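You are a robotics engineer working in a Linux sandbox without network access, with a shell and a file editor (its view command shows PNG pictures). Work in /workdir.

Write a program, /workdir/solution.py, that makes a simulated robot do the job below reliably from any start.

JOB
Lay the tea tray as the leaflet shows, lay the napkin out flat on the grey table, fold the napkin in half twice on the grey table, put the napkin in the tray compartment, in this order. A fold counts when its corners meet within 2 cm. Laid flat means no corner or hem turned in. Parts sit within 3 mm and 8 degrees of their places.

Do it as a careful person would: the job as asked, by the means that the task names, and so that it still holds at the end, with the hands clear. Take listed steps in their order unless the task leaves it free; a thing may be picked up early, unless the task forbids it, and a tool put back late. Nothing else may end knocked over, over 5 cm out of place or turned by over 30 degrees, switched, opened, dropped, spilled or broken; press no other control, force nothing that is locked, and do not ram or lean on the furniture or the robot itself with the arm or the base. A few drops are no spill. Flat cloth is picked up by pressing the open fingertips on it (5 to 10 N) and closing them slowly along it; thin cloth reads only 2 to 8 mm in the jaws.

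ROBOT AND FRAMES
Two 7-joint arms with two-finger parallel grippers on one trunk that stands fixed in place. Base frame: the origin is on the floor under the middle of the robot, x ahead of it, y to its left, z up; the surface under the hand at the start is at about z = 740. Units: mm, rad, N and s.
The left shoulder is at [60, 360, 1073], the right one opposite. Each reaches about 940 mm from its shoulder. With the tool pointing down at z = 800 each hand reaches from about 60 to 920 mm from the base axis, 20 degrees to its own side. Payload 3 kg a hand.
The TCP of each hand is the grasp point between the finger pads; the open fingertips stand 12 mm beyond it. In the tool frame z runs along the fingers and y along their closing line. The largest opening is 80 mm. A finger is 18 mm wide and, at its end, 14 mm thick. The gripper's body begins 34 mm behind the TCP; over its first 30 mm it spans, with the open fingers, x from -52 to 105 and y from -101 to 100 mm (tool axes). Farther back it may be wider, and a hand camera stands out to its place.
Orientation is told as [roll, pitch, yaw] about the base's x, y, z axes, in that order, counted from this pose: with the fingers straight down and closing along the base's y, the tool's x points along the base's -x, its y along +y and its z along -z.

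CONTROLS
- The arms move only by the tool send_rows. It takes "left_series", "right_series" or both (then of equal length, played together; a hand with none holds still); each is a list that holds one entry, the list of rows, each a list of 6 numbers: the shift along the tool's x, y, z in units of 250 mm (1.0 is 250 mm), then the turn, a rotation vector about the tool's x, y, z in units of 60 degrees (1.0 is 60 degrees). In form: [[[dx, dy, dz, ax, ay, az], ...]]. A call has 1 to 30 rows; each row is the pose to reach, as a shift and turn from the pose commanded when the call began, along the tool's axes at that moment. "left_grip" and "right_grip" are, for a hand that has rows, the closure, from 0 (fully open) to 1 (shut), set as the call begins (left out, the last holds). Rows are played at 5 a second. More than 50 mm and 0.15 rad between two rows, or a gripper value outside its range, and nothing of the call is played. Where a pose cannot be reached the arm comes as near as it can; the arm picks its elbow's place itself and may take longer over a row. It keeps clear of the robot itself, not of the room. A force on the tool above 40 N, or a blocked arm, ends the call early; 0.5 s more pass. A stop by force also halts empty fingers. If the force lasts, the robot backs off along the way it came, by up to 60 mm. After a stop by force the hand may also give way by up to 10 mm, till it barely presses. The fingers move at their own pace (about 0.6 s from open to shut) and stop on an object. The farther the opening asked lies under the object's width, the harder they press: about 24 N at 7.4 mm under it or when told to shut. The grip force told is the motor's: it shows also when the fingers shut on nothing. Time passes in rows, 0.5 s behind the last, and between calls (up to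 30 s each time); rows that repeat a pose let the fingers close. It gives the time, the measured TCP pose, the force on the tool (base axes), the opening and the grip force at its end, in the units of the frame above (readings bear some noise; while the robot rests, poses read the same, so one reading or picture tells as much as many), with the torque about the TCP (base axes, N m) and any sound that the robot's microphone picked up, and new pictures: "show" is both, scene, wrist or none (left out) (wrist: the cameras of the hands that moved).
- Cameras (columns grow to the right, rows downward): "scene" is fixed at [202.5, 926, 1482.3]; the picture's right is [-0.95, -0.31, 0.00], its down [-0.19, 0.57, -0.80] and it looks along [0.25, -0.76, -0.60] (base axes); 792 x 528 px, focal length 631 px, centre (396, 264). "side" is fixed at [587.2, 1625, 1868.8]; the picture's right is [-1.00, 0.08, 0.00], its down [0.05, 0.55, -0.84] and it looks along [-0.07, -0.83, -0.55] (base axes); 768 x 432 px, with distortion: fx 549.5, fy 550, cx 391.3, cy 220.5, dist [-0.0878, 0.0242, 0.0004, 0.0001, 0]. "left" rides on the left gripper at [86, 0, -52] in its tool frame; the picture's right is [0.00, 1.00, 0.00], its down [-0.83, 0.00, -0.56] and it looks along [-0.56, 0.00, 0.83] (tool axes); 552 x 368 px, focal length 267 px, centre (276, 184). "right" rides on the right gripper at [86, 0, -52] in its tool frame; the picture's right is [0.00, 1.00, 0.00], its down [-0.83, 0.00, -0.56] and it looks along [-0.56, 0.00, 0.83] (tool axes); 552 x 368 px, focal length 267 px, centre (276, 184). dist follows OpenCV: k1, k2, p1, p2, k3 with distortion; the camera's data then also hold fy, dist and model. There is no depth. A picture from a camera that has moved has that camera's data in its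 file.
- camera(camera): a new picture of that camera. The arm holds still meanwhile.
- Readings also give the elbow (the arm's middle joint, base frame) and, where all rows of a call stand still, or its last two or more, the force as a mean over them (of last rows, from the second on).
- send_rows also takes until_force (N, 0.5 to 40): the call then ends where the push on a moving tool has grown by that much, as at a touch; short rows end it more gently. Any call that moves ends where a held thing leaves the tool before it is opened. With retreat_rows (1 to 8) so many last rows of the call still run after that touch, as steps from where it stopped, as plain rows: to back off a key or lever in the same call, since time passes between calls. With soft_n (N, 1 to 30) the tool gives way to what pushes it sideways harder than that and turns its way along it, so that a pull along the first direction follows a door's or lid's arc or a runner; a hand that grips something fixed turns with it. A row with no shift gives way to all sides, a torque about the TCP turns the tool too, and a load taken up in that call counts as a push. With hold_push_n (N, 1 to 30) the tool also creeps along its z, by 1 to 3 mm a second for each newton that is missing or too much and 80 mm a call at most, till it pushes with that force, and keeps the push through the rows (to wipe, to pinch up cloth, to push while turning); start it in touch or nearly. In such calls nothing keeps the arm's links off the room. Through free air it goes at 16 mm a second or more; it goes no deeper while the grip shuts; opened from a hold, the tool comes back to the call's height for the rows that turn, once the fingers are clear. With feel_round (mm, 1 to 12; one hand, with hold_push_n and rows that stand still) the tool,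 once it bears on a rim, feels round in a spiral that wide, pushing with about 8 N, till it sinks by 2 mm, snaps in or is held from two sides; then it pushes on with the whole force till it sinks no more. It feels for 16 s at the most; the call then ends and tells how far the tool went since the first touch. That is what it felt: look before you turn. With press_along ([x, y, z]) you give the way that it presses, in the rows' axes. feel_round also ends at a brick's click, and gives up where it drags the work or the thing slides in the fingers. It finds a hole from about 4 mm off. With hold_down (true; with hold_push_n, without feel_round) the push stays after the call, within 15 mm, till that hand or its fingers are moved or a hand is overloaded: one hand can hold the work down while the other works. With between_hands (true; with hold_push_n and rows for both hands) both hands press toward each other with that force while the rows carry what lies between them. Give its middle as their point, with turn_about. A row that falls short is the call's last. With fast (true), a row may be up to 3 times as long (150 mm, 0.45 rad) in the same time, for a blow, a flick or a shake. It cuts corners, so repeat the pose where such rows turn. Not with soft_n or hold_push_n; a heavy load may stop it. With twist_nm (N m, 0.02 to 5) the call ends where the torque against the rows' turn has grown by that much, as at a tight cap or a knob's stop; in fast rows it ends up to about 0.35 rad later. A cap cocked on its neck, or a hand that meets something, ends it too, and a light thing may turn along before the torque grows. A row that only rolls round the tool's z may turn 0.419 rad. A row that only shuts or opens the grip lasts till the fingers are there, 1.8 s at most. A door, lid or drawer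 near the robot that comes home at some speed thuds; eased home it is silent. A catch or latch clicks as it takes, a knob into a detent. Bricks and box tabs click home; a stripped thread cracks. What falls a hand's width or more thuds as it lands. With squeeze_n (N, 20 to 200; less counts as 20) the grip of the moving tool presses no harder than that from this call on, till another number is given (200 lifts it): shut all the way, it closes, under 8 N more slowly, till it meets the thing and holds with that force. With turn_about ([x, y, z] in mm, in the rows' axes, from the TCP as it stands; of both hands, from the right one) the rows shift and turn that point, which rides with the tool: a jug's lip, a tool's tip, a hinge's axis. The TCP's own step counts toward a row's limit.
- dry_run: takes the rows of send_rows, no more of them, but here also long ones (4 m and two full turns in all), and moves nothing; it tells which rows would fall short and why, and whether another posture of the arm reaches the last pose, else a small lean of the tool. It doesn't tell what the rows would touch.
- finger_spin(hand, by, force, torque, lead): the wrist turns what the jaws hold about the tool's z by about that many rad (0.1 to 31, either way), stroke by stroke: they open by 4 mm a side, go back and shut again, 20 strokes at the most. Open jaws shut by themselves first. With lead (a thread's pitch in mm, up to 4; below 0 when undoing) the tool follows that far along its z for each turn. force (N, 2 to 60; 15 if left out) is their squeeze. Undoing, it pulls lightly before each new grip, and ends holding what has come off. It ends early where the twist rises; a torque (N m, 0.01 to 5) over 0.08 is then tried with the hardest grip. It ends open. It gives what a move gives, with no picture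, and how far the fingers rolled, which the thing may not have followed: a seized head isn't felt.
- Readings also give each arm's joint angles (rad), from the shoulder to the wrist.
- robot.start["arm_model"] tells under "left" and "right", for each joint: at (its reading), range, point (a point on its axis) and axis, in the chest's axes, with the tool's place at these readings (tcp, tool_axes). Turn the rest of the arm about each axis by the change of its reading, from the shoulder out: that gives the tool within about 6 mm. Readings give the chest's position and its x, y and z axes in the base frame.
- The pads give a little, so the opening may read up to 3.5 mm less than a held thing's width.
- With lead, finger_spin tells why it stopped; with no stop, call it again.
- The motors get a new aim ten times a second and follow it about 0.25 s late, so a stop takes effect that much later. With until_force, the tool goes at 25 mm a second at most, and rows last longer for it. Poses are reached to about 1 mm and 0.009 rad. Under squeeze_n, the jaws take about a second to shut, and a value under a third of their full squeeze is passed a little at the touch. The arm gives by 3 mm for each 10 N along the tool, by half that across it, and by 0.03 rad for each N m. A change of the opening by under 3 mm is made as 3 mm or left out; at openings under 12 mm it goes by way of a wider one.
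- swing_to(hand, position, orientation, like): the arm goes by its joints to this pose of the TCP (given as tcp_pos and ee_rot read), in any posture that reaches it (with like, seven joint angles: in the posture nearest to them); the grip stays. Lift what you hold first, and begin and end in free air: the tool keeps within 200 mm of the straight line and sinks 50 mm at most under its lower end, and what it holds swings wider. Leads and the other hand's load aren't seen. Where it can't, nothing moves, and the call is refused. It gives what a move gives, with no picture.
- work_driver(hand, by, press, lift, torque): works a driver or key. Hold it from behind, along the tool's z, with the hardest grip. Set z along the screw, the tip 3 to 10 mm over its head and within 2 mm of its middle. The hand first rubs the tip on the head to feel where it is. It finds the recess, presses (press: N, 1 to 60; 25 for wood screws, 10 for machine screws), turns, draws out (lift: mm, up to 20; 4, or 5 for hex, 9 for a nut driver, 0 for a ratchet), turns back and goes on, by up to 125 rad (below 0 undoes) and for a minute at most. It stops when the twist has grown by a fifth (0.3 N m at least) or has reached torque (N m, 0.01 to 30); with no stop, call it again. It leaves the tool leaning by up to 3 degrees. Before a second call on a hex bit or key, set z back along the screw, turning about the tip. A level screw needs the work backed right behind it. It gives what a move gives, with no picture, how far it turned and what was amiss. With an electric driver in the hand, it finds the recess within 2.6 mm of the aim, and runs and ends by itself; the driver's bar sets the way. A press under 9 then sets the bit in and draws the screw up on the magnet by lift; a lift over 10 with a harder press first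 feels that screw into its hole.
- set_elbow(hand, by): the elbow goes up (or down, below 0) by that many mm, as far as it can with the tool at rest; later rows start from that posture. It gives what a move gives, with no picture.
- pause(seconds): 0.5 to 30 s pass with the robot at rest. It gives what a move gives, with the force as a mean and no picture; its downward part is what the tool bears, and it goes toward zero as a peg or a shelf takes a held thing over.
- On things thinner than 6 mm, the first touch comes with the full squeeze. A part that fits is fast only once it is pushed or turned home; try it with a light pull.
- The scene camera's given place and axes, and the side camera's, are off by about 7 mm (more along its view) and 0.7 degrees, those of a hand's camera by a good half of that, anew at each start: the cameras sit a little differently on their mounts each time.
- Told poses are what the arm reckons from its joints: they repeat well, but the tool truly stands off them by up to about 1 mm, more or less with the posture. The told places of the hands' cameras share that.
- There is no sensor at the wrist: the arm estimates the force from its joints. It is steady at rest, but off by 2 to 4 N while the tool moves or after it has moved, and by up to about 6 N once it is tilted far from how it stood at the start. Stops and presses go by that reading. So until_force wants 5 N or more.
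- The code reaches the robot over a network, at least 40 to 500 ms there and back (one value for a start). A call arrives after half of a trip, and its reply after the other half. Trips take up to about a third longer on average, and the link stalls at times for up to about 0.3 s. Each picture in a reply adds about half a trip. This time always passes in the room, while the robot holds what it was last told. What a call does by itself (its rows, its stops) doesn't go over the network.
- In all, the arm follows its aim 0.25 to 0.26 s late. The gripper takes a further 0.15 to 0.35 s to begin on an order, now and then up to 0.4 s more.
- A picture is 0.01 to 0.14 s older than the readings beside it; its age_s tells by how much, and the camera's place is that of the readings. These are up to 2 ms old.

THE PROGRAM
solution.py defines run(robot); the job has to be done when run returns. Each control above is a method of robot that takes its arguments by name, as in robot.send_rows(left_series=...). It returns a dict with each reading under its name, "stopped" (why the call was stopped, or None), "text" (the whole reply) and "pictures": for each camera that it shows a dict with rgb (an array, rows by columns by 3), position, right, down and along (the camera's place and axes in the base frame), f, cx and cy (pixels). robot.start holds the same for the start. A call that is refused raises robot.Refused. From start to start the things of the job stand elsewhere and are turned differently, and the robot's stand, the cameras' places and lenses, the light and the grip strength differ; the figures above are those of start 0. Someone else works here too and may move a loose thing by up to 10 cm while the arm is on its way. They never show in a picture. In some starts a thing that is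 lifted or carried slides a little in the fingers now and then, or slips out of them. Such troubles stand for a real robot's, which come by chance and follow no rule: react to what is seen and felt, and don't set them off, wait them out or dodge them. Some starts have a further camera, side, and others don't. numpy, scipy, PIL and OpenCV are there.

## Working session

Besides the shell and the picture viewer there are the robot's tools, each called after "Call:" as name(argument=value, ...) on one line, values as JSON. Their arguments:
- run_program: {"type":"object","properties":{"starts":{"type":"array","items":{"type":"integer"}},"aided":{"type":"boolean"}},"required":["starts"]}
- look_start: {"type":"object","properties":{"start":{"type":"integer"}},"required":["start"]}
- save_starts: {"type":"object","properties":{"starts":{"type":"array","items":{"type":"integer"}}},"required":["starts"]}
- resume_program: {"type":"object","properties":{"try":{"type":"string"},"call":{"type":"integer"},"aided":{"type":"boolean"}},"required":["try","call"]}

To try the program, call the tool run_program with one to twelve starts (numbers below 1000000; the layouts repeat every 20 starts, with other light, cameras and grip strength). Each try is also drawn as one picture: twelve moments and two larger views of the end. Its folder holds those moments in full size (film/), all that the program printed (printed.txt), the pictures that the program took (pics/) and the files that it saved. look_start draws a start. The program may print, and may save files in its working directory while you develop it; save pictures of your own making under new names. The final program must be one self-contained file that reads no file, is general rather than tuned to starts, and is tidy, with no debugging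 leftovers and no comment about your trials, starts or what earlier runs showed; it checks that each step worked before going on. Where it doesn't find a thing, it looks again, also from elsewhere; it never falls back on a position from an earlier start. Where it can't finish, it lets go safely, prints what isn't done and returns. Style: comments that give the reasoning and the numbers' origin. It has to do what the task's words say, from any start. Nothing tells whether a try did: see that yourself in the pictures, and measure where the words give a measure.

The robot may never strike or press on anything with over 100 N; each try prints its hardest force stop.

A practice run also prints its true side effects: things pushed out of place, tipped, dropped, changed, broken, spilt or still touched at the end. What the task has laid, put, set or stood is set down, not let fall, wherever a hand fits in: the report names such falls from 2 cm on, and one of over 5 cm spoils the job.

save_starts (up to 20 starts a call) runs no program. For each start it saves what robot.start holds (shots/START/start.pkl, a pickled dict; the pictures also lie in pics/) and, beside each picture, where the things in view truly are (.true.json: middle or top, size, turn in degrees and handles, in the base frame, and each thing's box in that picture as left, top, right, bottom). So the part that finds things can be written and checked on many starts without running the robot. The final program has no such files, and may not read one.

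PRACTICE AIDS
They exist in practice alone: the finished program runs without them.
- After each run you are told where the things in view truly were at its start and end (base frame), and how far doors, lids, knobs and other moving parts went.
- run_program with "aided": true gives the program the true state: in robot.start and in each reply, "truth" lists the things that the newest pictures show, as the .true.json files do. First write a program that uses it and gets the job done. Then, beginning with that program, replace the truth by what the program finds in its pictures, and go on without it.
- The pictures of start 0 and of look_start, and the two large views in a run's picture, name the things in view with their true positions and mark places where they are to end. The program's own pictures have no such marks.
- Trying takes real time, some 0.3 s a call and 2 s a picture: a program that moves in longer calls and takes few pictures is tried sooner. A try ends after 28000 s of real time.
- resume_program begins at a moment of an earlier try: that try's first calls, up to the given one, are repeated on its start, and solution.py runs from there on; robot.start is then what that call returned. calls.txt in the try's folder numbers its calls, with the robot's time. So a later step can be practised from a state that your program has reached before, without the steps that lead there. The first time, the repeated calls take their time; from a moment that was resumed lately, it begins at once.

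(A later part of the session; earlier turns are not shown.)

```bash
cd /workdir; cat src/cloth.py
```

```text
# ---------------------------------------------------------------- handling the napkin

# What a hand is to do on the table: touch `spot` with one of `yaws`, then go through `offsets`, turned by `twists`.
Task = namedtuple("Task", "spot yaws offsets twists")
PINCH_OPENING = 43.0
GATHERS, GRIP_AT = ((43, 29), (54, 22)), 11
ANY_YAW = np.radians(np.arange(0, 360, 30))
SKEW = 8.0  # the most that the diagonals may differ: folded, the corners miss each other by half of that
# Hanging cloth is laid down through these points (ahead, height). They keep the hand 135 mm, half the
# napkin less what is in the fingers, from where the hem lands, so that the cloth is always drawn and never pushed.
LANDING = {1: [(-140, 165), (-80, 105), (40, 55), (70, 15)], 2: [(-190, 170), (-85, 105), (20, 50), (45, 15)]}
STOWING = [(-135, 270), (-135, 165), (-65, 118), (20, 45), (40, 15)]
RELAYING = [(-195, 280), (-100, 200), (60, 55), (100, 40), (85, 20), (75, 8)]
SWEEP, TAKE = {1: 52, 2: 40}, (50, 11)
PUSH, FIRM = 8.0, 15.0  # the task gives 5 to 10 N; to draw a fold evenly, each of the two fingertips needs that much
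PRESS_FROM = 345.0  # nearer to its shoulder than this an arm is so stiff that a pressing hand bounces


def touching(spot, yaw, lean):
    """The tool's pose at which the fingertips just touch cloth on the table at `spot`."""
    R = attitude(yaw, lean)
    return drawn_back(Pose(at(spot, TABLE + 1.6 + 9 * abs(R[2, 0])), R), TIP)


def hovering(hand, point, yaw, lean):
    """The same raised by the point's z; the higher it is, the more the hand may lean to stay within reach."""
    outward = unit((point - SHOULDER[hand])[:2])
    poses = [shifted(touching(point, yaw, lean + more * outward), point[2] * UP)
             for more in (0, -0.15, 0.15, -0.3, 0.3, -0.45) if abs(more) <= abs(point[2]) / 300]
    return next((pose for pose in poses if comfort(hand, pose) > 0.15), poses[0])


def fingertips(pose):
    return drawn_back(pose, -TIP).p[:2]


def stroke(spot, shift, yaws=ANY_YAW, twist=0.0, height=0.0):
    return Task(spot, yaws, at(np.linspace(0 * shift, shift, 4), height), np.linspace(0, twist, 4))


def facing(way):
    """The two yaws at which the fingers close across `way`."""
    return bearing(way) + vec(0, np.pi)


def hoist(spots, lead, twist, goal, landing, rise=165):
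    """Tasks that lift cloth held at `spots`, turn it by `twist` on the way to `goal`, and lay it down there.

    lead: the way, before that turn, in which the hands go as they lay it down.
    """
    middle, way = spots.mean(0), heading(bearing(lead) + twist)
    down = [goal - at(middle, TABLE) + at(ahead * way, height) for ahead, height in landing]
    offsets = vec(0 * UP, 30 * UP, *np.linspace(rise * UP, down[0], 4), *down[1:])
    turns = twist * np.clip((np.arange(len(offsets)) - 2) / 3, 0, 1)
    return [Task(spot, facing(across(lead)), offsets + [(turn(angle * UP) - np.eye(3)) @ at(spot - middle, 0) for angle in turns], turns)
            for spot in spots]


def swept(landing, length):
    """The landing, then a stroke in which the rear fingers lay the standing crease over and draw the upper half along."""
    return landing + [(landing[-1][0] + share * length, height) for share, height in ((0.6, 11), (0.85, 4), (1, -1))]


class Cloth:
    def __init__(self, room):
        self.room = room
        self.place = self.board_home = None
        self.crease = None  # where the left and the right hand left the second fold

    def choose_place(self, with_board=True):
        """Chooses a clear square for the napkin, not too near either shoulder nor too far, and gives the room round it."""
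        room, middles = self.room, self.room.chart.points[::2, ::2].reshape(-1, 2)
        hems = middles[:, None] + np.vstack([np.linspace(*ends, 22) for _, _, ends in sides(vec(1, 1) * NAPKIN / 2)])[:, :2]
        things = [(room.tray, TRAY_HALF), (room.leaflet, LEAFLET_HALF)] + with_board * [(room.board, BOARD_HALF)]
        margin = np.min([outside(*thing, hems) for thing in things] + [-outside(room.table, TABLE_HALF, hems)], (0, 2))
        reach = norm(hems[:, :, None] - vec(*SHOULDER.values())[:, :2])
        best = np.argmax(np.minimum(margin, 25) + 0.1 * np.minimum(margin, 50) - 0.02 * reach.max((1, 2))
                         + 0.2 * np.minimum(reach.min((1, 2)), PRESS_FROM) - np.maximum(reach.max((1, 2)), 1000))
        self.place = middles[best]
        dbg("PLACE", self.place, margin[best])
        return margin[best]

    def look(self):
        """The napkin from four places: what stands up hides something else from each."""
        room, views = self.room, []
        for x in (self.place[0] - 180, min(self.place[0] + 50, 560)):
            ahead = self.place[0] + 40 - x  # aimed beyond the middle, which puts the fingers beyond the far hem
            poses = {hand: eye_pose(at(self.place + vec(40, 175 * SIDE[hand]), TABLE), np.hypot(ahead, 370), tilt=np.arctan2(ahead, 370))
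                     for hand in HANDS}
            room.move({hand: [pose, pose] for hand, pose in poses.items()}) if views else self.go(poses, 80)
            views += [room.look(hand) for hand in HANDS]
        sheet = Sheet(views, self.place)
        dbg(seen(sheet))
        return sheet

    def go(self, goals, opening):
        """Both hands through free air, in the order that keeps the arms farthest apart; one may have to step aside first."""
        room = self.room
        goals = {hand: goals.get(hand, LOOKOUT[hand]) for hand in HANDS}

        def crowding(legs):
            poses, total = {hand: room.pose(hand) for hand in HANDS}, 0
            for hand, goal in legs:
                for poses[hand] in between(hand, poses[hand], goal, (0.2, 0.4, 0.6, 0.8)):
                    total += 10 + max(100 - arm_gap(poses, 80), 0) ** 2
                poses[hand] = goal
            return total

        plans = [[*aside, (hand, goals[hand]), (other, goals[other])]
                 for hand, other in OTHER.items() for aside in ([], [(other, LOOKOUT[other])])]
        for hand, goal in min(plans, key=crowding):
            room.go(hand, goal, opening=opening)

    def postures(self, hand, task, opening, lean, obstacles):
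        """The ways in which a hand can do a task, each with its merit: upright and at ease is best."""
        if any(norm(task.spot + offset[:2] - SHOULDER[hand][:2]) < PRESS_FROM for offset in task.offsets if offset[2] == 0):
            return
        pitches = vec(0, 0.13, -0.13, 0.28, -0.28, -0.36, 0.5)  # farther back, the camera meets the table
        for yaw, pitch in itertools.product(task.yaws, pitches[abs(pitches) <= lean]):
            path = [hovering(hand, at(task.spot, 0) + offset, angle, pitch * heading(angle))
                    for offset, angle in zip(task.offsets, yaw + task.twists)]
            ease = min(comfort(hand, pose) for pose in path + [shifted(path[k], 137 * UP) for k in (0, -1)])
            if ease > 0 and (room := min(clearance(pose, opening, obstacles) for pose in path)) > 6:
                yield min(ease, 0.7) + min(room, 20) / 20 - 4 * pitch ** 2 - 0.05 * yaw_and_lean(hand, path[1])[2], path

    def stance(self, tasks, opening, leans=(0.5, 0.5), mind_board=True):
        """For one or two tasks, the hands that do them and their paths; None if the arms cannot.

        leans: how far the left and the right hand may lean.
        """
        plans, obstacles = [], self.room.obstacles("napkin")
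        if mind_board:
            obstacles = np.vstack([obstacles, apply(self.room.board, at(grid(BOARD_HALF, 8), BOARD_TOP))])
        for hands in itertools.permutations(HANDS, len(tasks)):
            options = [list(self.postures(hand, task, opening, leans[HANDS.index(hand)], obstacles)) for hand, task in zip(hands, tasks)]
            if len(tasks) == 1:
                plans += [(merit, {hands[0]: path}) for merit, path in sorted(options[0], key=first)[-8:]
                          if all(arm_gap({**LOOKOUT, hands[0]: pose}, opening) > 28 for pose in path)]
            elif all(options):
                # Camera and wrist turn away from the other hand, by more and more till the arms are clear.
                aways = [at(unit(way * unit(tasks[0].spot - tasks[1].spot) + vec(0, 0.7 * SIDE[hand])), 0) for hand, way in zip(hands, (1, -1))]
                for urges in itertools.product((0.2, 1.2, 2.6, 12), repeat=2):
                    chosen = [max(own, key=lambda option: option[0] + away @ option[1][1].R @ vec(0.2, 0, -urge))
                              for own, away, urge in zip(options, aways, urges)]
                    paths = {hand: path for hand, (_, path) in zip(hands, chosen)}
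                    gap = min(arm_gap(dict(zip(hands, poses)), opening) for poses in zip(*paths.values()))
                    crossed = max(right.p[1] - left.p[1] for left, right in zip(paths[LEFT], paths[RIGHT]))
                    if gap > 28 and crossed < 170:  # farther crossed, the forearms meet
                        plans.append((sum(map(first, chosen)) + min(gap, 60) / 100, paths))
        return best_of(plans) if plans else None

    def approach(self, paths, opening):
        """To 4 mm above the start of the paths; the fingers get a second to set themselves."""
        self.go({hand: shifted(path[0], 85 * UP) for hand, path in paths.items()}, None)
        if not self.room.move({hand: [shifted(path[0], z * UP) for z in (85, 85, 85, 25, 4)] for hand, path in paths.items()}, opening=opening):
            raise Failed("the hands do not get down to the napkin")

    def press(self, paths, push):
        room = self.room
        room.move({hand: shifted(path[0], -2 * UP) for hand, path in paths.items()}, step=2)
        if max(room.force(hand)[2] for hand in paths) > 25:  # 2 mm into the table make 6 N
            raise Failed("something is in the way of the hand")
        for _ in range(3):
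            room.rest(paths, 3, hold_push_n=push)
            if all(room.force(hand)[2] > push - 2.5 for hand in paths):
                break

    def pinch(self, paths, opening, push=PUSH):
        self.approach(paths, opening)
        self.press(paths, push)
        self.room.rest(paths, 2, opening=0, hold_push_n=push)

    def pinch_double(self, paths):
        """Takes up two plies, one within the other. Shut at one go, the fingers would crumple the lower ply or lose it."""
        room = self.room
        self.approach(paths, PINCH_OPENING)
        for wide, narrow in GATHERS:  # the first stroke creases both plies, the second raises the crease
            room.rest(paths, 3, opening=wide)
            self.press(paths, FIRM)
            room.rest(paths, 2, opening=narrow, hold_push_n=FIRM)
            room.move({hand: [shifted(room.pose(hand), z * UP) for z in (2, 4, 6, 9, 14)] for hand in paths})
        room.move({hand: [shifted(path[0], GRIP_AT * UP)] * 2 for hand, path in paths.items()})
        room.rest(paths, 4, opening=0)

    def rise(self):
        """Slowly off the cloth, so that the arm does not spring aside as it is relieved."""
        room = self.room
        if low := {hand: room.pose(hand) for hand in HANDS if room.pose(hand).p[2] < TABLE + 80}:
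            room.move({hand: [shifted(pose, z * UP) for z in (1, 2, 3, 4, 6, 15, 45, 90)] for hand, pose in low.items()})

    def attempt(self, action, *arguments):
        """An action whose outcome the next look will tell."""
        try:
            action(*arguments)
        except Failed as failure:
            dbg("FAILED", failure)
            pass
        self.rise()

    # ------------------------------------------------------------ making room

    def clear_tray(self):
        """Draws the heap aside if part of it lies on the tray, in the way of the tea set."""
        tray = self.room.tray
        self.choose_place(with_board=False)
        for _ in range(4):
            sheet = self.look()
            gaps = outside(tray, TRAY_HALF, sheet.outline)
            dbg("CLEAR", gaps.min())
            spots = sheet.chart.points[(sheet.depth > 12) & (outside(tray, TRAY_HALF, sheet.chart.points) > 40)]
            if gaps.min() > 0 or not len(spots):
                return
            spot = spots[norm(spots - sheet.outline[gaps.argmin()]).argmin()]
            if paths := self.stance([stroke(spot, (45 - gaps.min()) * unit(self.place - tray.p[:2]))], 0):
                self.attempt(self.drag, paths, 0)

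    def make_room(self):
        """Pushes the emptied board aside if the napkin, with a finger's width round it, has no room otherwise."""
        if self.choose_place() < 20:
            self.choose_place(with_board=False)
            board = self.board_home = self.room.board
            way = board.R[:, 1] * np.sign(board.R[:2, 1] @ (board.p[:2] - self.place))
            square = self.place + grid(vec(1, 1) * NAPKIN / 2, 10)[:, :2]
            self.push_board(board.p + way * next(
                (by for by in range(10, 140, 5) if outside(shifted(board, by * way), BOARD_HALF, square).min() > 30), 140))

    def push_board(self, goal):
        """By the middle of a long side, with the fingers far apart so that it does not turn."""
        room, board = self.room, self.room.board
        way = board.R[:2, 1] * np.sign(board.R[:, 1] @ (goal - board.p))
        start, end = (point[:2] - (BOARD_HALF[1] + 9 + gap) * way for point, gap in ((board.p, 10), (goal, 0)))
        if paths := self.stance([stroke(start, end - start, facing(way), height=1)], 80, mind_board=False):
            [(hand, path)] = paths.items()
            self.approach(paths, 80)
            room.move({hand: [path[0], path[-1]]}, step=5, until_force=15)
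            expected = shifted(board, at(way * ((fingertips(room.pose(hand)) - start) @ way - 10), 0))
            room.shift([hand], at(-5 * way, 0))
            self.rise()
            room.board = fit(room.look_round(hand, expected.p, 270), expected, board_edges, LEVEL, (9, 6, 3))
            dbg("BOARD", goal, expected.p, off("board", room.board))

    def return_board(self):
        for _ in range(3):
            if not self.board_home or norm(self.room.board.p - self.board_home.p) < 15:
                return
            self.push_board(self.board_home.p)
        if norm(self.room.board.p - self.board_home.p) > 45:  # the task allows 50
            raise Failed("the board is not back in its place")

    # ------------------------------------------------------------ laying it flat

    def slide(self, goals, step):
        """Slides the cloth under the fingertips, which grip it far better than the table does."""
        room = self.room
        room.move({hand: Pose(at(goal.p, room.pose(hand).p[2]), goal.R) for hand, goal in goals.items()}, step, hold_push_n=6)

    def drag(self, paths, opening):
        self.approach(paths, opening)
        self.press(paths, 6)
        self.slide({hand: path[-1] for hand, path in paths.items()}, 12)

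    def scrape(self, paths, opening):
        """Over the table's edge, where a flap drops from under the cloth, and back, which opens it."""
< truncated 3 characters >     [path] = paths.values()
        self.drag(paths, opening)
        self.room.rest(paths, 4, hold_push_n=6)
        self.slide({hand: shifted(path[-1], vec(40, 0, 0)) for hand in paths}, 6)
        # Pushed any farther the cloth would crumple, so it is towed the rest of the way by its far part.
        way = (path[0].p - path[-1].p)[:2] - vec(40, 0)
        if tow := self.stance([stroke(fingertips(path[-1]) + vec(40 + 190, 0), way, facing(way))], opening):
            self.rise()
            self.drag(tow, opening)

    def skim(self, paths, opening):
        """Strokes outward just above the cloth, which catches only what stands up from it."""
        self.approach(paths, opening)
        self.room.move({hand: [path[0], path[0], path[-1]] for hand, path in paths.items()}, step=6)

    def tweak(self, paths, opening):
        """Pinches up a ridge across a fold, which makes a small flap spring out, and spreads the ridge again."""
        self.pinch(paths, opening)
        self.room.move({hand: [shifted(path[0], z * UP) for z in (25, 25, 4, 1, -1)] for hand, path in paths.items()}, step=10)
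        self.room.rest(paths, 3, opening=opening)

    def lay_anew(self, paths, opening):
        """Lifts the whole napkin, so that wide flaps drop open, and lays it down again."""
        self.pinch(paths, opening)
        self.carry(paths, opening)
        self.smooth({hand: shifted(path[-1], -RELAYING[-1][1] * UP) for hand, path in paths.items()}, opening)

    def fresh_starts(self, sheet, flaws, gain):
        """Ways to lay it anew, held by a good side and turned so that the flaws come to the table's edge: see spread()."""
        worse = np.sign(sum(flaw.spot[1] - sheet.middle[1] for flaw in flaws if flaw.hem > 7))
        for (side, twist), a, b in itertools.product(((0, -1.5), (2, 1.5), (1, -1.1), (1, 1.1), (3, 0)), (10, 60), (10, 60)):
            start, end = sheet.handles[side], sheet.handles[side - 3]
            along, length = unit(end.tip - start.tip), norm(end.tip - start.tip)
            line = sheet.within(start.tip + 55 * across(along) + np.arange(length)[:, None] * along)
            if len(line) > a + b + 130:
                yield (gain * (2 + worse * twist + start.sure + end.sure) / 5 - (a + b) / 1000, self.lay_anew, (side, twist),
                       hoist(line[[a, -b]], -across(along), twist, at(self.place - vec(20, 0), TABLE), RELAYING, 100), PINCH_OPENING)

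    def pulls(self, sheet):
        """Ways to pull one or two corners toward their places: see spread()."""
        tips, inward, sure = map(np.array, zip(*sheet.handles))
        wanted = self.place + DIAGONALS * NAPKIN / 2 - tips
        # A corner is pulled outward, to within 50 degrees: dragged more sideways, it goes under the rest.
        outward = bearing(tips - sheet.middle)
        ways = heading(outward + np.clip(wrap(bearing(wanted) - outward), -0.9, 0.9))
        buried = sure * np.maximum(165 - norm(tips - sheet.middle), 0)  # close to the heap, it would be covered next
        steps = ways * np.clip(np.sum(wanted * ways, 1), buried, 100)[:, None]
        for which in [*itertools.combinations(range(4), 1), *itertools.combinations(range(4), 2)]:
            which = list(which)
            for share in (1, 0.5):
                shifts, gain = np.zeros((4, 2)), 0
                shifts[which] = share * steps[which]
                if len(which) == 2:
                    (a, b), (new_a, new_b) = tips[which], (tips + shifts)[which]
                    now, then, along = norm(b - a), norm(new_b - new_a), unit(new_b - new_a)
                    # Less cloth lies between corners that are only folds, and a taut diagonal draws up a ridge.
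                    doubt = np.sum(1 - sure[which])
                    full = NAPKIN * 2 ** 0.5 - 10 - 35 * doubt if which[1] - which[0] == 2 else NAPKIN + 6 - 20 * doubt
                    span = min(max(then, now + 30), now + 150, max(full, now))
                    slack = abs(span - then) / 2
                    slide = np.clip((wanted - shifts)[which].mean(0) @ along, -slack, slack)
                    shifts[which] += along * (slide + vec(-0.5, 0.5) * (span - then))[:, None]
                    gain = span - now
                gain += 0.3 * np.sum(norm(wanted) - norm(wanted - shifts)) + 5 * share * buried[which].sum()
                new = tips + shifts
                twists = wrap(bearing(unit(np.roll(new, 1, 0) - new) + unit(np.roll(new, -1, 0) - new)) - bearing(inward))
                twists = np.clip(twists, -norm(shifts) / 70, norm(shifts) / 70)
                yield gain, self.drag, tuple(which), [stroke(sheet.foothold(tips[k]), shifts[k], twist=twists[k]) for k in which], 0

    def remedies(self, sheet, flaws):
        """Ways to mend the worst flaw of each corner and side: see spread().

        Pictures hardly tell a pleat from a flap on top or one beneath, so the remedies for all three take turns.
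        """
        table = self.room.table
        if abs(sheet.skew) > SKEW:
            ends = sheet.tips[int(sheet.skew > 0)::2]
            for inset in (20, 60, 100):
                yield min(abs(sheet.skew), 20) - inset / 100, self.drag, "square", [
                    stroke(sheet.foothold(end - inset * way), way * min(abs(sheet.skew) / 4 + 3, 14))
                    for end, way in zip(ends, unit(ends - ends[::-1]))], 0
        for part in range(8):
            own = [flaw for flaw in flaws if round(bearing(flaw.spot - sheet.middle) / (np.pi / 4)) % 8 == part]
            if not own:
                continue
            most = max(flaw.width for flaw in own)
            # Where a pleat is deepest it may cover the hem, and the finger would pin it; then its shallower end has to do.
            for share, depth in ((1, 12), (0.65, 3), (0.35, 3)) if most > 5 else ():
                _, width, spot, outward = min(own, key=lambda flaw: abs(flaw.width - share * most))
                ends = spot, spot - (NAPKIN - width) * outward
                yield 10 * share + most / 2, self.drag, ("pleat", abs(outward).argmax(), share), [
                    stroke(sheet.foothold(end, depth), way * outward * np.clip(width / 2 + 5, 5, 25)) for end, way in zip(ends, (1, -1))], 0
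            hem, _, spot, outward = max(own, key=first)
            if hem <= 7:
                continue
            yield 15 + hem / 2, self.skim, part, [stroke(sheet.foothold(spot - 40 * outward), 70 * outward, facing(outward), height=3)], 0
            way = unit(spot - sheet.middle)
            yield 8 + hem / 2, self.tweak, part, [stroke(sheet.foothold(spot, 28), 0 * way, facing(way))], PINCH_OPENING
            if way[0] < -0.55:
                grip = vec(spot[0] + 65, 0.3 * spot[1] + 0.7 * sheet.middle[1])
                to_edge = local(table, at(grip, TABLE))[0] + TABLE_HALF[0]
                yield 25 + hem / 2, self.scrape, part, [stroke(grip, vec(15 - to_edge, 0), facing(vec(1, 0)))], 80

    def spread(self):
        """Does the most promising thing, looks again, and so on till the napkin lies flat in its place.

        A choice is: its gain (about the mm of cloth it may win), its action, what it is aimed at, its tasks and the opening.
        """
        tried, best, stalled = Counter(), 0, 0
        for _ in range(45):
            sheet = self.look()
            flaws = list(sheet.flaws())
            dbg("FLAWS", [(int(f.hem), int(f.width), *f.spot.astype(int).tolist()) for f in sorted(flaws, key=lambda f: -max(f[:2]))[:12:4]], len(flaws))
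            astray = norm(self.place + DIAGONALS * NAPKIN / 2 - sheet.tips).max()
            dbg("STATE skew", sheet.skew, "astray", astray)
            if not flaws and sheet.spread > 0.98 and astray < 30 and abs(sheet.skew) < SKEW + 3 * tried[self.drag, "square"]:
                return sheet
            better = sheet.spread > best + 0.015
            best, stalled = (sheet.spread, 0) if better else (best, stalled + bool(flaws))
            choices = [*self.pulls(sheet), *self.fresh_starts(sheet, flaws, 12 * stalled), *(self.remedies(sheet, flaws) if sheet.spread > 0.8 else [])]
            # What has been tried yields to the other choices for a while, and for longer if it has not helped.
            tried = Counter({key: count * (0.6 if key[0] == self.drag and better else 0.9) for key, count in tried.items()})
            for gain, action, aim, tasks, opening in sorted(choices, key=lambda choice: -choice[0] * 0.35 ** tried[choice[1:3]]):
                if paths := self.stance(tasks, opening):
                    break
                dbg("  nostance", action.__name__, aim, gain)
            else:
                break
            dbg("DO", action.__name__, aim, gain, list(paths), [(t.spot.round().tolist(), t.offsets[-1, :2].round().tolist()) for t in tasks])
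            tried[action, aim] += 1.4
            if action == self.lay_anew:
                tried, best = Counter(), 0
            self.attempt(action, paths, opening)
        raise Failed("the napkin does not lie flat")

    # ------------------------------------------------------------ folding

    def carry(self, paths, opening):
        """Takes the pinched cloth along the paths; if a hand has missed it, puts it back as it was."""
        room = self.room
        room.move({hand: path[1] for hand, path in paths.items()}, step=15)
        if min(room.width(hand) for hand in paths) < 0.8:
            self.smooth({hand: path[0] for hand, path in paths.items()}, opening)
            raise Failed("the fingers have missed the napkin")
        dbg(pic(room, max(paths), 'lift'))
        room.move({hand: path[2] for hand, path in paths.items()}, step=20)
        dbg(pic(room, max(paths), 'hang'))
        if not room.move({hand: path[3:] for hand, path in paths.items()}, step=20):
            room.move({hand: path[-1] for hand, path in paths.items()}, step=20, until_force=10)

    def smooth(self, poses, opening):
        """Undoes a pinch: the fingers press the cloth down and spread it as they open."""
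        self.room.move({hand: [shifted(pose, z * UP) for z in (8, 6, 4, 2, 0)] for hand, pose in poses.items()}, step=15)
        self.room.rest(poses, 4, hold_push_n=FIRM)
        self.room.rest(poses, 6, opening=opening, hold_push_n=FIRM)

    def lay_over(self, paths):
        """Lays hanging halves down along paths that end in the stroke of swept()."""
        room = self.room
        self.carry({hand: path[:-3] for hand, path in paths.items()}, PINCH_OPENING)
        dbg(setattr(SPY, 'lead', unit((paths[max(paths)][-1].p - paths[max(paths)][-3].p)[:2])))
        dbg(pic(room, max(paths), 'down'))
        room.rest(paths, 2, opening=30)
        room.move({hand: path[-3:] + path[-1:] for hand, path in paths.items()}, step=5)

    def first_fold(self, sheet):
        """Lifts the cloth by the ends of the fold, so that its halves hang together, and lays it down trailing.

        The hands work close together only side by side, so for the second fold the cloth is turned as it hangs.
        """
        line = sheet.within(sheet.mirror_line(2))
        lead, insets = across(line[1] - line[0]), (0, 35, 70)
        # Beside the tea set or under its shoulder a hand has to move in from the hem.
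        for a, b, twist, back in itertools.product(insets, insets, (-1.1, -0.9), (40, 15, 60)):
            # A little nearer than its place, or its far end would meet the leaflet, but not under the left shoulder.
            goal = vec(max(self.place[0] - 20, 455), self.place[1] - back, TABLE)
            if paths := self.stance(hoist(line[[a, -1 - b]], lead, twist, goal, swept(LANDING[1], SWEEP[1])), PINCH_OPENING):
                break
        else:
            raise Failed("the hands cannot get at the fold")
        dbg("FOLD 1 lean", [round(norm(yaw_and_lean(h, paths[h][0])[1]), 2) for h in HANDS], twist, a, b, back)
        self.pinch(paths, PINCH_OPENING, FIRM)
        dbg(shut(self.room, paths, line[0], lead))
        self.lay_over(paths)

    def second_fold(self, sheet):
        """As the first, but the crease is left standing, as a handle."""
        room, edges = self.room, np.roll(sheet.tips, -1, 0) - sheet.tips
        line = sheet.within(sheet.mirror_line(np.argmax(edges[:, 0] * norm(edges))))
        lead = across(line[1] - line[0])
        for upright, aside, back in itertools.product((0, 0.28), (50, 0), (20, 50)):
            goal = vec(max(self.place[0] - back, 440), self.place[1] - np.clip(self.place[1], -aside, aside), TABLE)
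            tasks = hoist(line[[0, -1]] + 1.5 * lead, lead, wrap(bearing(-room.leaflet.R[:, 0]) - bearing(lead)), goal, LANDING[2])
            if paths := self.stance(tasks, GATHERS[-1][0], (0.5, upright)):
                break
        else:
            raise Failed("the hands cannot get at the fold")
        dbg("FOLD 2 lean", [round(norm(yaw_and_lean(h, paths[h][0])[1]), 2) for h in HANDS], back, "len", len(line))
        self.pinch_double(paths)
        dbg(shut(self.room, paths, line[0], lead))
        self.carry(paths, GATHERS[-1][0])
        self.crease = vec(*(fingertips(paths[hand][-1]) for hand in HANDS))
        dbg(setattr(SPY, 'lead', across(unit(self.crease[0] - self.crease[1]))))
        dbg(pic(room, RIGHT, 'down'))
        room.rest(paths, 3, opening=60)
        dbg(pic(room, RIGHT, 'open'))

    def take_crease(self, paths, height):
        room = self.room
        self.go({hand: shifted(path[0], 85 * UP) for hand, path in paths.items()}, 80)
        room.move({hand: [shifted(path[0], z * UP) for z in (85, 85, 30, height, height)] for hand, path in paths.items()}, step=20, opening=TAKE[0])
        dbg(pic(room, max(paths), 'round'))
        room.rest(paths, 4, opening=0)
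        dbg(pic(room, max(paths), 'take'))

    def stow(self, sheet):
        room, lead = self.room, across(unit(self.crease[0] - self.crease[1]))
        for twist in sorted(wrap(bearing(room.tray.R[:, 0]) + vec(0, np.pi) - bearing(lead)), key=abs):
            if paths := self.stance(hoist(self.crease.mean(0)[None], lead, twist, apply(room.tray, COMPARTMENT), swept(STOWING, 26), STOWING[0][1]), 30):
                break
        else:
            raise Failed("the hand cannot get from the napkin to the compartment")
        dbg("STOW", twist, list(paths))
        self.take_crease(paths, TAKE[1])
        self.lay_over(paths)

    def fold_twice(self):
        sheet = self.spread()
        for number in (1, 2):
            for _ in range(3):
                self.attempt(self.first_fold if number == 1 else self.second_fold, sheet)
                sheet = self.look()
                if sheet.spread < 1.3 * 0.5 ** number:
                    break
        return sheet

    def put_away(self, sheet):
        room = self.room
        room.overview()
        self.attempt(self.stow, sheet)
        self.go({}, 80)
        middle = apply(room.tray, COMPARTMENT)
        sheet = Sheet(room.look_round(RIGHT, middle, 250), middle[:2], middle[2])
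        dbg(seen(sheet, 2))
```

Call:
run_program(starts=[2,4,13,14,17,18,22,24,33,34,37,38], aided=true)

```text
start 2: the program ran to its end; ended at 516 s after 296 calls; force stops 1, the hardest at 40 N; side effects: none; picture: runs/123_start2/film.png
truly, at the start (base frame, mm): tea tray middle [515.0, -254.0, 752.0], turned 79.0 degrees; clay teapot middle [615.0, 443.0, 779.0], turned 145.0 degrees; tea infuser middle [436.0, 505.0, 773.0], turned -90.0 degrees; teapot lid middle [485.0, 409.0, 763.0], turned -137.0 degrees; cup saucer middle [383.0, 351.0, 756.0], turned -161.0 degrees; tea cup middle [361.0, 426.0, 769.0], turned -144.0 degrees; napkin middle [503.0, 99.0, 762.0], its own corners [[417.0, 90.0, 741.0], [461.0, 169.0, 741.0], [540.0, 165.0, 741.0], [539.0, -22.0, 741.0]], 25% lying open; grey table top [635.0, 58.0, 740.0], turned 90.0 degrees; tray compartment top [569.0, -265.0, 748.0], turned 79.0 degrees; leaflet middle [841.0, 131.0, 873.0], turned -86.0 degrees; white parts board middle [483.0, 425.0, 744.0], turned -76.0 degrees
truly, at the end (base frame, mm): tea tray middle [515.0, -254.0, 752.0], turned 79.0 degrees; clay teapot middle [615.0, 443.0, 779.0], turned 145.0 degrees; tea infuser middle [436.0, 505.0, 773.0], turned -90.0 degrees; teapot lid middle [485.0, 409.0, 763.0], turned -137.0 degrees; cup saucer middle [383.0, 351.0, 756.0], turned -161.0 degrees; tea cup middle [361.0, 426.0, 769.0], turned -144.0 degrees; napkin middle [565.0, -206.0, 761.0], its own corners [[541.0, -122.0, 746.0], [559.0, -106.0, 747.0], [639.0, -201.0, 763.0], [645.0, -170.0, 752.0]], 27% lying open; grey table top [635.0, 58.0, 740.0], turned 90.0 degrees; tray compartment top [569.0, -265.0, 748.0], turned 79.0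 degrees; white parts board middle [483.0, 425.0, 744.0], turned -76.0 degrees

start 4: the program ran to its end; ended at 418 s after 217 calls; force stops 0; side effects: none; picture: runs/123_start4/film.png
truly, at the start (base frame, mm): tea tray middle [487.0, -267.0, 752.0], turned -155.0 degrees; clay teapot middle [574.0, 445.0, 779.0], turned -70.0 degrees; tea infuser middle [434.0, 510.0, 773.0], turned -89.0 degrees; teapot lid middle [435.0, 426.0, 763.0], turned -89.0 degrees; cup saucer middle [319.0, 388.0, 756.0], turned 29.0 degrees; tea cup middle [351.0, 514.0, 769.0], turned -89.0 degrees; napkin middle [508.0, 66.0, 761.0], its own corners [[414.0, 42.0, 741.0], [453.0, 141.0, 741.0], [524.0, 125.0, 743.0], [541.0, -47.0, 741.0]], 28% lying open; grey table top [585.0, 58.0, 740.0], turned 90.0 degrees; tray compartment top [464.0, -217.0, 748.0], turned -155.0 degrees; leaflet middle [809.0, 93.0, 873.0], turned -90.0 degrees
truly, at the end (base frame, mm): tea tray middle [487.0, -267.0, 752.0], turned -155.0 degrees; clay teapot middle [574.0, 445.0, 779.0], turned -70.0 degrees; tea infuser middle [434.0, 510.0, 773.0], turned -89.0 degrees; teapot lid middle [435.0, 426.0, 763.0], turned -89.0 degrees; cup saucer middle [319.0, 388.0, 756.0], turned 29.0 degrees; tea cup middle [351.0, 514.0, 769.0], turned -89.0 degrees; napkin middle [500.0, 68.0, 743.0], its own corners [[586.0, -3.0, 741.0], [573.0, -11.0, 742.0], [575.0, -16.0, 747.0], [570.0, -11.0, 741.0]], 26% lying open; grey table top [585.0, 58.0, 740.0], turned 90.0 degrees; tray compartment top [464.0, -217.0, 748.0], turned -155.0 degrees; white parts board middle [449.0, 469.0, 744.0], turned -89.0 degrees

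start 13: the program ran to its end; ended at 401 s after 211 calls; force stops 0; side effects: none; picture: runs/123_start13/film.png
truly, at the start (base frame, mm): tea tray middle [512.0, -479.0, 752.0], turned 5.0 degrees; clay teapot middle [593.0, 273.0, 776.0], turned 35.0 degrees; tea infuser middle [342.0, 188.0, 773.0], turned 162.0 degrees; teapot lid middle [436.0, 341.0, 761.0], turned -153.0 degrees; cup saucer middle [319.0, 268.0, 756.0], turned -97.0 degrees; tea cup middle [321.0, 371.0, 763.0], turned -172.0 degrees; napkin middle [526.0, -53.0, 757.0], its own corners [[439.0, -66.0, 741.0], [486.0, 32.0, 741.0], [578.0, 22.0, 747.0], [536.0, -169.0, 741.0]], 26% lying open; grey table top [585.0, -92.0, 740.0], turned 90.0 degrees; tray compartment top [516.0, -534.0, 748.0], turned 5.0 degrees; leaflet middle [770.0, -33.0, 873.0], turned -93.0 degrees; white parts board middle [435.0, 242.0, 744.0], turned -95.0 degrees
truly, at the end (base frame, mm): tea tray middle [512.0, -479.0, 752.0], turned 5.0 degrees; clay teapot middle [593.0, 273.0, 776.0], turned 35.0 degrees; tea infuser middle [342.0, 188.0, 773.0], turned 162.0 degrees; teapot lid middle [436.0, 341.0, 761.0], turned -153.0 degrees; cup saucer middle [319.0, 268.0, 756.0], turned -97.0 degrees; tea cup middle [321.0, 371.0, 763.0], turned -172.0 degrees; napkin middle [520.0, -523.0, 754.0], its own corners [[618.0, -587.0, 749.0], [591.0, -596.0, 753.0], [573.0, -621.0, 753.0], [584.0, -593.0, 749.0]], 27% lying open; tray compartment top [516.0, -534.0, 748.0], turned 5.0 degrees; white parts board middle [435.0, 242.0, 744.0], turned -95.0 degrees

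start 14: the program ran to its end; ended at 366 s after 206 calls; force stops 0; side effects: none; picture: runs/123_start14/film.png
truly, at the start (base frame, mm): tea tray middle [461.0, -254.0, 752.0], turned -140.0 degrees; clay teapot middle [557.0, 378.0, 776.0], turned 45.0 degrees; tea infuser middle [435.0, 451.0, 773.0], turned -4.0 degrees; teapot lid middle [304.0, 462.0, 763.0], turned -14.0 degrees; cup saucer middle [357.0, 383.0, 756.0], turned 85.0 degrees; tea cup middle [306.0, 591.0, 762.0], turned 98.0 degrees; napkin middle [465.0, 148.0, 761.0], its own corners [[376.0, 139.0, 741.0], [393.0, 242.0, 741.0], [484.0, 214.0, 741.0], [492.0, 15.0, 741.0]], 28% lying open; grey table top [585.0, 108.0, 740.0], turned 90.0 degrees; tray compartment top [426.0, -212.0, 748.0], turned -140.0 degrees; leaflet middle [822.0, 89.0, 873.0], turned -90.0 degrees; white parts board middle [437.0, 476.0, 744.0], turned -86.0 degrees
truly, at the end (base frame, mm): tea tray middle [461.0, -254.0, 752.0], turned -140.0 degrees; clay teapot middle [557.0, 378.0, 776.0], turned 45.0 degrees; tea infuser middle [435.0, 451.0, 773.0], turned -4.0 degrees; teapot lid middle [304.0, 462.0, 763.0], turned -14.0 degrees; cup saucer middle [357.0, 383.0, 756.0], turned 85.0 degrees; tea cup middle [306.0, 591.0, 762.0], turned 98.0 degrees; napkin middle [505.0, 69.0, 743.0], its own corners [[456.0, -39.0, 741.0], [673.0, 118.0, 741.0], [679.0, 111.0, 742.0], [432.0, -87.0, 767.0]], 50% lying open; grey table top [585.0, 108.0, 740.0], turned 90.0 degrees; tray compartment top [426.0, -212.0, 748.0], turned -140.0 degrees; white parts board middle [437.0, 476.0, 744.0], turned -86.0 degrees
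               ~~~~~~~~~~~^^^
TypeError: 'NoneType' object is not subscriptable

start 17: the program ran to its end; ended at 373 s after 206 calls; force stops 0; side effects: none; picture: runs/123_start17/film.png
truly, at the start (base frame, mm): tea tray middle [471.0, -337.0, 752.0], turned -73.0 degrees; clay teapot middle [577.0, 449.0, 779.0], turned 123.0 degrees; tea infuser middle [450.0, 445.0, 773.0], turned 44.0 degrees; teapot lid middle [533.0, 282.0, 763.0], turned 82.0 degrees; cup saucer middle [298.0, 273.0, 748.0], turned 162.0 degrees; tea cup middle [340.0, 421.0, 769.0], turned -66.0 degrees; napkin middle [511.0, 36.0, 759.0], its own corners [[425.0, 22.0, 741.0], [467.0, 114.0, 741.0], [571.0, 110.0, 741.0], [547.0, -93.0, 741.0]], 25% lying open; grey table top [585.0, 8.0, 740.0], turned 90.0 degrees; tray compartment top [419.0, -353.0, 748.0], turned -73.0 degrees; leaflet middle [752.0, 77.0, 873.0], turned -86.0 degrees; white parts board middle [470.0, 365.0, 744.0], turned -86.0 degrees
truly, at the end (base frame, mm): tea tray middle [471.0, -337.0, 752.0], turned -73.0 degrees; clay teapot middle [577.0, 449.0, 779.0], turned 123.0 degrees; tea infuser middle [450.0, 445.0, 773.0], turned 44.0 degrees; teapot lid middle [533.0, 282.0, 763.0], turned 82.0 degrees; cup saucer middle [298.0, 273.0, 748.0], turned 162.0 degrees; tea cup middle [340.0, 421.0, 769.0], turned -66.0 degrees; napkin middle [461.0, -395.0, 762.0], its own corners [[506.0, -376.0, 749.0], [528.0, -494.0, 741.0], [367.0, -442.0, 749.0], [446.0, -480.0, 760.0]], 26% lying open; grey table top [585.0, 8.0, 740.0], turned 90.0 degrees; tray compartment top [419.0, -353.0, 748.0], turned -73.0 degrees; white parts board middle [470.0, 365.0, 744.0], turned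 -86.0 degrees

start 18: the program ran to its end; ended at 756 s after 423 calls; force stops 0; side effects: none; picture: runs/123_start18/film.png
truly, at the start (base frame, mm): tea tray middle [530.0, -303.0, 752.0], turned 163.0 degrees; clay teapot middle [626.0, 449.0, 779.0], turned -149.0 degrees; tea infuser middle [468.0, 487.0, 773.0], turned -1.0 degrees; teapot lid middle [492.0, 337.0, 763.0], turned 88.0 degrees; cup saucer middle [415.0, 356.0, 756.0], turned -87.0 degrees; tea cup middle [337.0, 418.0, 763.0], turned -44.0 degrees; napkin middle [519.0, 101.0, 761.0], its own corners [[427.0, 98.0, 741.0], [463.0, 197.0, 741.0], [544.0, 165.0, 741.0], [595.0, -29.0, 741.0]], 28% lying open; grey table top [635.0, 58.0, 740.0], turned 90.0 degrees; tray compartment top [546.0, -250.0, 748.0], turned 163.0 degrees; leaflet middle [842.0, 113.0, 873.0], turned -84.0 degrees; white parts board middle [510.0, 406.0, 744.0], turned -87.0 degrees
truly, at the end (base frame, mm): tea tray middle [530.0, -303.0, 752.0], turned 163.0 degrees; clay teapot middle [626.0, 449.0, 779.0], turned -149.0 degrees; tea infuser middle [468.0, 487.0, 773.0], turned -1.0 degrees; teapot lid middle [492.0, 337.0, 763.0], turned 88.0 degrees; cup saucer middle [415.0, 356.0, 756.0], turned -87.0 degrees; tea cup middle [337.0, 418.0, 763.0], turned -44.0 degrees; napkin middle [513.0, 26.0, 743.0], its own corners [[608.0, -32.0, 741.0], [590.0, -46.0, 748.0], [593.0, -47.0, 751.0], [588.0, -46.0, 741.0]], 26% lying open; grey table top [635.0, 58.0, 740.0], turned 90.0 degrees; tray compartment top [546.0, -250.0, 748.0], turned 163.0 degrees; white parts board middle [510.0, 406.0, 744.0], turned -87.0 degrees

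start 22: the program ran to its end; ended at 1569 s after 907 calls; force stops 4, the hardest at 40 N; side effects: none; picture: runs/123_start22/film.png
truly, at the start (base frame, mm): tea tray middle [515.0, -254.0, 752.0], turned 79.0 degrees; clay teapot middle [615.0, 443.0, 779.0], turned 145.0 degrees; tea infuser middle [436.0, 505.0, 773.0], turned -90.0 degrees; teapot lid middle [485.0, 409.0, 763.0], turned -137.0 degrees; cup saucer middle [383.0, 351.0, 756.0], turned -161.0 degrees; tea cup middle [361.0, 426.0, 769.0], turned -144.0 degrees; napkin middle [503.0, 99.0, 762.0], its own corners [[417.0, 90.0, 741.0], [461.0, 169.0, 741.0], [540.0, 165.0, 741.0], [539.0, -22.0, 741.0]], 25% lying open; grey table top [635.0, 58.0, 740.0], turned 90.0 degrees; tray compartment top [569.0, -265.0, 748.0], turned 79.0 degrees; leaflet middle [841.0, 131.0, 873.0], turned -86.0 degrees; white parts board middle [483.0, 425.0, 744.0], turned -76.0 degrees
truly, at the end (base frame, mm): tea tray middle [515.0, -254.0, 752.0], turned 79.0 degrees; clay teapot middle [615.0, 443.0, 779.0], turned 145.0 degrees; tea infuser middle [436.0, 505.0, 773.0], turned -90.0 degrees; teapot lid middle [485.0, 409.0, 763.0], turned -137.0 degrees; cup saucer middle [383.0, 351.0, 756.0], turned -161.0 degrees; tea cup middle [361.0, 426.0, 769.0], turned -144.0 degrees; napkin middle [524.0, 93.0, 744.0], its own corners [[696.0, -58.0, 741.0], [393.0, -4.0, 745.0], [395.0, 226.0, 741.0], [645.0, 173.0, 741.0]], 75% lying open; grey table top [635.0, 58.0, 740.0], turned 90.0 degrees; tray compartment top [569.0, -265.0, 748.0], turned 79.0 degrees; leaflet middle [841.0, 131.0, 873.0], turned -86.0 degrees; white parts board middle [483.0, 425.0, 744.0], turned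 -76.0 degrees
"the napkin does not lie flat")
<run_path>.Failed: the napkin does not lie flat

start 24: the program ran to its end; ended at 779 s after 390 calls; force stops 1, the hardest at 40 N; side effects: none; picture: runs/123_start24/film.png
truly, at the start (base frame, mm): tea tray middle [487.0, -267.0, 752.0], turned -155.0 degrees; clay teapot middle [574.0, 445.0, 779.0], turned -70.0 degrees; tea infuser middle [434.0, 510.0, 773.0], turned -89.0 degrees; teapot lid middle [435.0, 426.0, 763.0], turned -89.0 degrees; cup saucer middle [319.0, 388.0, 756.0], turned 29.0 degrees; tea cup middle [351.0, 514.0, 769.0], turned -89.0 degrees; napkin middle [508.0, 66.0, 761.0], its own corners [[414.0, 42.0, 741.0], [453.0, 141.0, 741.0], [524.0, 125.0, 743.0], [541.0, -47.0, 741.0]], 28% lying open; grey table top [585.0, 58.0, 740.0], turned 90.0 degrees; tray compartment top [464.0, -217.0, 748.0], turned -155.0 degrees; leaflet middle [809.0, 93.0, 873.0], turned -90.0 degrees
truly, at the end (base frame, mm): tea tray middle [487.0, -267.0, 752.0], turned -155.0 degrees; clay teapot middle [574.0, 445.0, 779.0], turned -70.0 degrees; tea infuser middle [434.0, 510.0, 773.0], turned -89.0 degrees; teapot lid middle [435.0, 426.0, 763.0], turned -89.0 degrees; cup saucer middle [319.0, 388.0, 756.0], turned 29.0 degrees; tea cup middle [351.0, 514.0, 769.0], turned -89.0 degrees; napkin middle [484.0, -199.0, 756.0], its own corners [[577.0, -190.0, 751.0], [578.0, -197.0, 751.0], [577.0, -200.0, 751.0], [539.0, -250.0, 749.0]], 23% lying open; grey table top [585.0, 58.0, 740.0], turned 90.0 degrees; tray compartment top [464.0, -217.0, 748.0], turned -155.0 degrees; white parts board middle [449.0, 469.0, 744.0], turned -89.0 degrees

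start 33: the program ran to its end; ended at 1644 s after 887 calls; force stops 5, the hardest at 40 N; side effects: none; picture: runs/123_start33/film.png
truly, at the start (base frame, mm): tea tray middle [512.0, -479.0, 752.0], turned 5.0 degrees; clay teapot middle [593.0, 273.0, 776.0], turned 35.0 degrees; tea infuser middle [342.0, 188.0, 773.0], turned 162.0 degrees; teapot lid middle [436.0, 341.0, 761.0], turned -153.0 degrees; cup saucer middle [319.0, 268.0, 756.0], turned -97.0 degrees; tea cup middle [321.0, 371.0, 763.0], turned -172.0 degrees; napkin middle [526.0, -53.0, 757.0], its own corners [[439.0, -66.0, 741.0], [486.0, 32.0, 741.0], [578.0, 22.0, 747.0], [536.0, -169.0, 741.0]], 26% lying open; grey table top [585.0, -92.0, 740.0], turned 90.0 degrees; tray compartment top [516.0, -534.0, 748.0], turned 5.0 degrees; leaflet middle [770.0, -33.0, 873.0], turned -93.0 degrees; white parts board middle [435.0, 242.0, 744.0], turned -95.0 degrees
truly, at the end (base frame, mm): tea tray middle [512.0, -479.0, 752.0], turned 5.0 degrees; clay teapot middle [593.0, 273.0, 776.0], turned 35.0 degrees; tea infuser middle [342.0, 188.0, 773.0], turned 162.0 degrees; teapot lid middle [436.0, 341.0, 761.0], turned -153.0 degrees; cup saucer middle [319.0, 268.0, 756.0], turned -97.0 degrees; tea cup middle [321.0, 371.0, 763.0], turned -172.0 degrees; napkin middle [449.0, 2.0, 743.0], its own corners [[526.0, -70.0, 741.0], [526.0, -74.0, 741.0], [527.0, -78.0, 749.0], [510.0, -86.0, 746.0]], 27% lying open; grey table top [585.0, -92.0, 740.0], turned 90.0 degrees; tray compartment top [516.0, -534.0, 748.0], turned 5.0 degrees; white parts board middle [435.0, 242.0, 744.0], turned -95.0 degrees
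"the napkin is not to be seen")
<run_path>.Failed: the napkin is not to be seen

start 34: the program ran to its end; ended at 1662 s after 887 calls; force stops 3, the hardest at 40 N; side effects: none; picture: runs/123_start34/film.png
truly, at the start (base frame, mm): tea tray middle [461.0, -254.0, 752.0], turned -140.0 degrees; clay teapot middle [557.0, 378.0, 776.0], turned 45.0 degrees; tea infuser middle [435.0, 451.0, 773.0], turned -4.0 degrees; teapot lid middle [304.0, 462.0, 763.0], turned -14.0 degrees; cup saucer middle [357.0, 383.0, 756.0], turned 85.0 degrees; tea cup middle [306.0, 591.0, 762.0], turned 98.0 degrees; napkin middle [465.0, 148.0, 761.0], its own corners [[376.0, 139.0, 741.0], [393.0, 242.0, 741.0], [484.0, 214.0, 741.0], [492.0, 15.0, 741.0]], 28% lying open; grey table top [585.0, 108.0, 740.0], turned 90.0 degrees; tray compartment top [426.0, -212.0, 748.0], turned -140.0 degrees; leaflet middle [822.0, 89.0, 873.0], turned -90.0 degrees; white parts board middle [437.0, 476.0, 744.0], turned -86.0 degrees
truly, at the end (base frame, mm): tea tray middle [461.0, -254.0, 752.0], turned -140.0 degrees; clay teapot middle [557.0, 378.0, 776.0], turned 45.0 degrees; tea infuser middle [435.0, 451.0, 773.0], turned -4.0 degrees; teapot lid middle [304.0, 462.0, 763.0], turned -14.0 degrees; cup saucer middle [357.0, 383.0, 756.0], turned 85.0 degrees; tea cup middle [306.0, 591.0, 762.0], turned 98.0 degrees; napkin middle [525.0, 123.0, 741.0], its own corners [[355.0, -33.0, 741.0], [373.0, 290.0, 741.0], [696.0, 280.0, 742.0], [680.0, -40.0, 741.0]], 98% lying open; grey table top [585.0, 108.0, 740.0], turned 90.0 degrees; tray compartment top [426.0, -212.0, 748.0], turned -140.0 degrees; leaflet middle [831.0, 90.0, 873.0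], turned -90.0 degrees
truly, parts that move: pizza box left front ear turns from 90 (shut) to 0 (open) degrees: 0 at the start, 0 to 0 on the way, 0 at the end; pizza box front wall turns from 90 (shut) to 0 (open) degrees: -0 at the start, -0 to -0 on the way, -0 at the end; pizza box left side turns from 90 (shut) to 0 (open) degrees: 0 at the start, 0 to 0 on the way, 0 at the end; pizza box left back ear turns from 90 (shut) to 0 (open) degrees: 0 at the start, 0 to 0 on the way, 0 at the end
"the napkin does not lie flat")
<run_path>.Failed: the napkin does not lie flat

start 37: the program ran to its end; ended at 1684 s after 939 calls; force stops 15, the hardest at 40 N; side effects: none; picture: runs/123_start37/film.png
truly, at the start (base frame, mm): tea tray middle [471.0, -337.0, 752.0], turned -73.0 degrees; clay teapot middle [577.0, 449.0, 779.0], turned 123.0 degrees; tea infuser middle [450.0, 445.0, 773.0], turned 44.0 degrees; teapot lid middle [533.0, 282.0, 763.0], turned 82.0 degrees; cup saucer middle [298.0, 273.0, 748.0], turned 162.0 degrees; tea cup middle [340.0, 421.0, 769.0], turned -66.0 degrees; napkin middle [511.0, 36.0, 759.0], its own corners [[425.0, 22.0, 741.0], [467.0, 114.0, 741.0], [571.0, 110.0, 741.0], [547.0, -93.0, 741.0]], 25% lying open; grey table top [585.0, 8.0, 740.0], turned 90.0 degrees; tray compartment top [419.0, -353.0, 748.0], turned -73.0 degrees; leaflet middle [752.0, 77.0, 873.0], turned -86.0 degrees
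truly, at the end (base frame, mm): tea tray middle [471.0, -337.0, 752.0], turned -73.0 degrees; clay teapot middle [577.0, 449.0, 779.0], turned 123.0 degrees; tea infuser middle [450.0, 445.0, 773.0], turned 44.0 degrees; teapot lid middle [533.0, 282.0, 763.0], turned 82.0 degrees; cup saucer middle [298.0, 273.0, 748.0], turned 162.0 degrees; tea cup middle [340.0, 421.0, 769.0], turned -66.0 degrees; napkin middle [459.0, 33.0, 742.0], its own corners [[295.0, 173.0, 741.0], [610.0, 119.0, 741.0], [619.0, -128.0, 741.0], [294.0, -122.0, 741.0]], 91% lying open; grey table top [585.0, 8.0, 740.0], turned 90.0 degrees; leaflet middle [753.0, 76.0, 873.0], turned -86.0 degrees; white parts board middle [470.0, 365.0, 744.0], turned -86.0 degrees
truly, parts that move: pizza box left lid wing turns from 90 (shut) to 0 (open) degrees: 0 at the start, 0 to 0 on the way, 0 at the end; pizza box left front ear turns from 90 (shut) to 0 (open) degrees: 0 at the start, 0 to 0 on the way, 0 at the end; pizza box left back ear turns from 90 (shut) to 0 (open) degrees: 0 at the start, 0 to 0 on the way, 0 at the end; pizza box inner wall turns from 90 (shut) to 0 (open) degrees: 0 at the start, 0 to 0 on the way, 0 at the end; pizza box lid flap turns from 90 (shut) to 0 (open) degrees: 0 at the start, 0 to 0 on the way, 0 at the end
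"the napkin does not lie flat")
<run_path>.Failed: the napkin does not lie flat

start 38: the program ran to its end; ended at 1750 s after 899 calls; force stops 4, the hardest at 40 N; side effects: none; picture: runs/123_start38/film.png
truly, at the start (base frame, mm): tea tray middle [530.0, -303.0, 752.0], turned 163.0 degrees; clay teapot middle [626.0, 449.0, 779.0], turned -149.0 degrees; tea infuser middle [468.0, 487.0, 773.0], turned -1.0 degrees; teapot lid middle [492.0, 337.0, 763.0], turned 88.0 degrees; cup saucer middle [415.0, 356.0, 756.0], turned -87.0 degrees; tea cup middle [337.0, 418.0, 763.0], turned -44.0 degrees; napkin middle [519.0, 101.0, 761.0], its own corners [[427.0, 98.0, 741.0], [463.0, 197.0, 741.0], [544.0, 165.0, 741.0], [595.0, -29.0, 741.0]], 28% lying open; grey table top [635.0, 58.0, 740.0], turned 90.0 degrees; tray compartment top [546.0, -250.0, 748.0], turned 163.0 degrees; white parts board middle [510.0, 406.0, 744.0], turned -87.0 degrees; leaflet middle [842.0, 113.0, 873.0], turned -84.0 degrees
truly, at the end (base frame, mm): tea tray middle [530.0, -303.0, 752.0], turned 163.0 degrees; clay teapot middle [626.0, 449.0, 779.0], turned -149.0 degrees; tea infuser middle [468.0, 487.0, 773.0], turned -1.0 degrees; teapot lid middle [492.0, 337.0, 763.0], turned 88.0 degrees; cup saucer middle [415.0, 356.0, 756.0], turned -87.0 degrees; tea cup middle [337.0, 418.0, 763.0], turned -44.0 degrees; napkin middle [500.0, 77.0, 745.0], its own corners [[403.0, 245.0, 741.0], [666.0, 84.0, 750.0], [612.0, -76.0, 741.0], [402.0, 156.0, 743.0]], 58% lying open; grey table top [635.0, 58.0, 740.0], turned 90.0 degrees; tray compartment top [546.0, -250.0, 748.0], turned 163.0 degrees; leaflet middle [842.0, 112.0, 873.0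], turned -84.0 degrees; white parts board middle [510.0, 406.0, 744.0], turned -87.0 degrees
"the napkin does not lie flat")
<run_path>.Failed: the napkin does not lie flat
```

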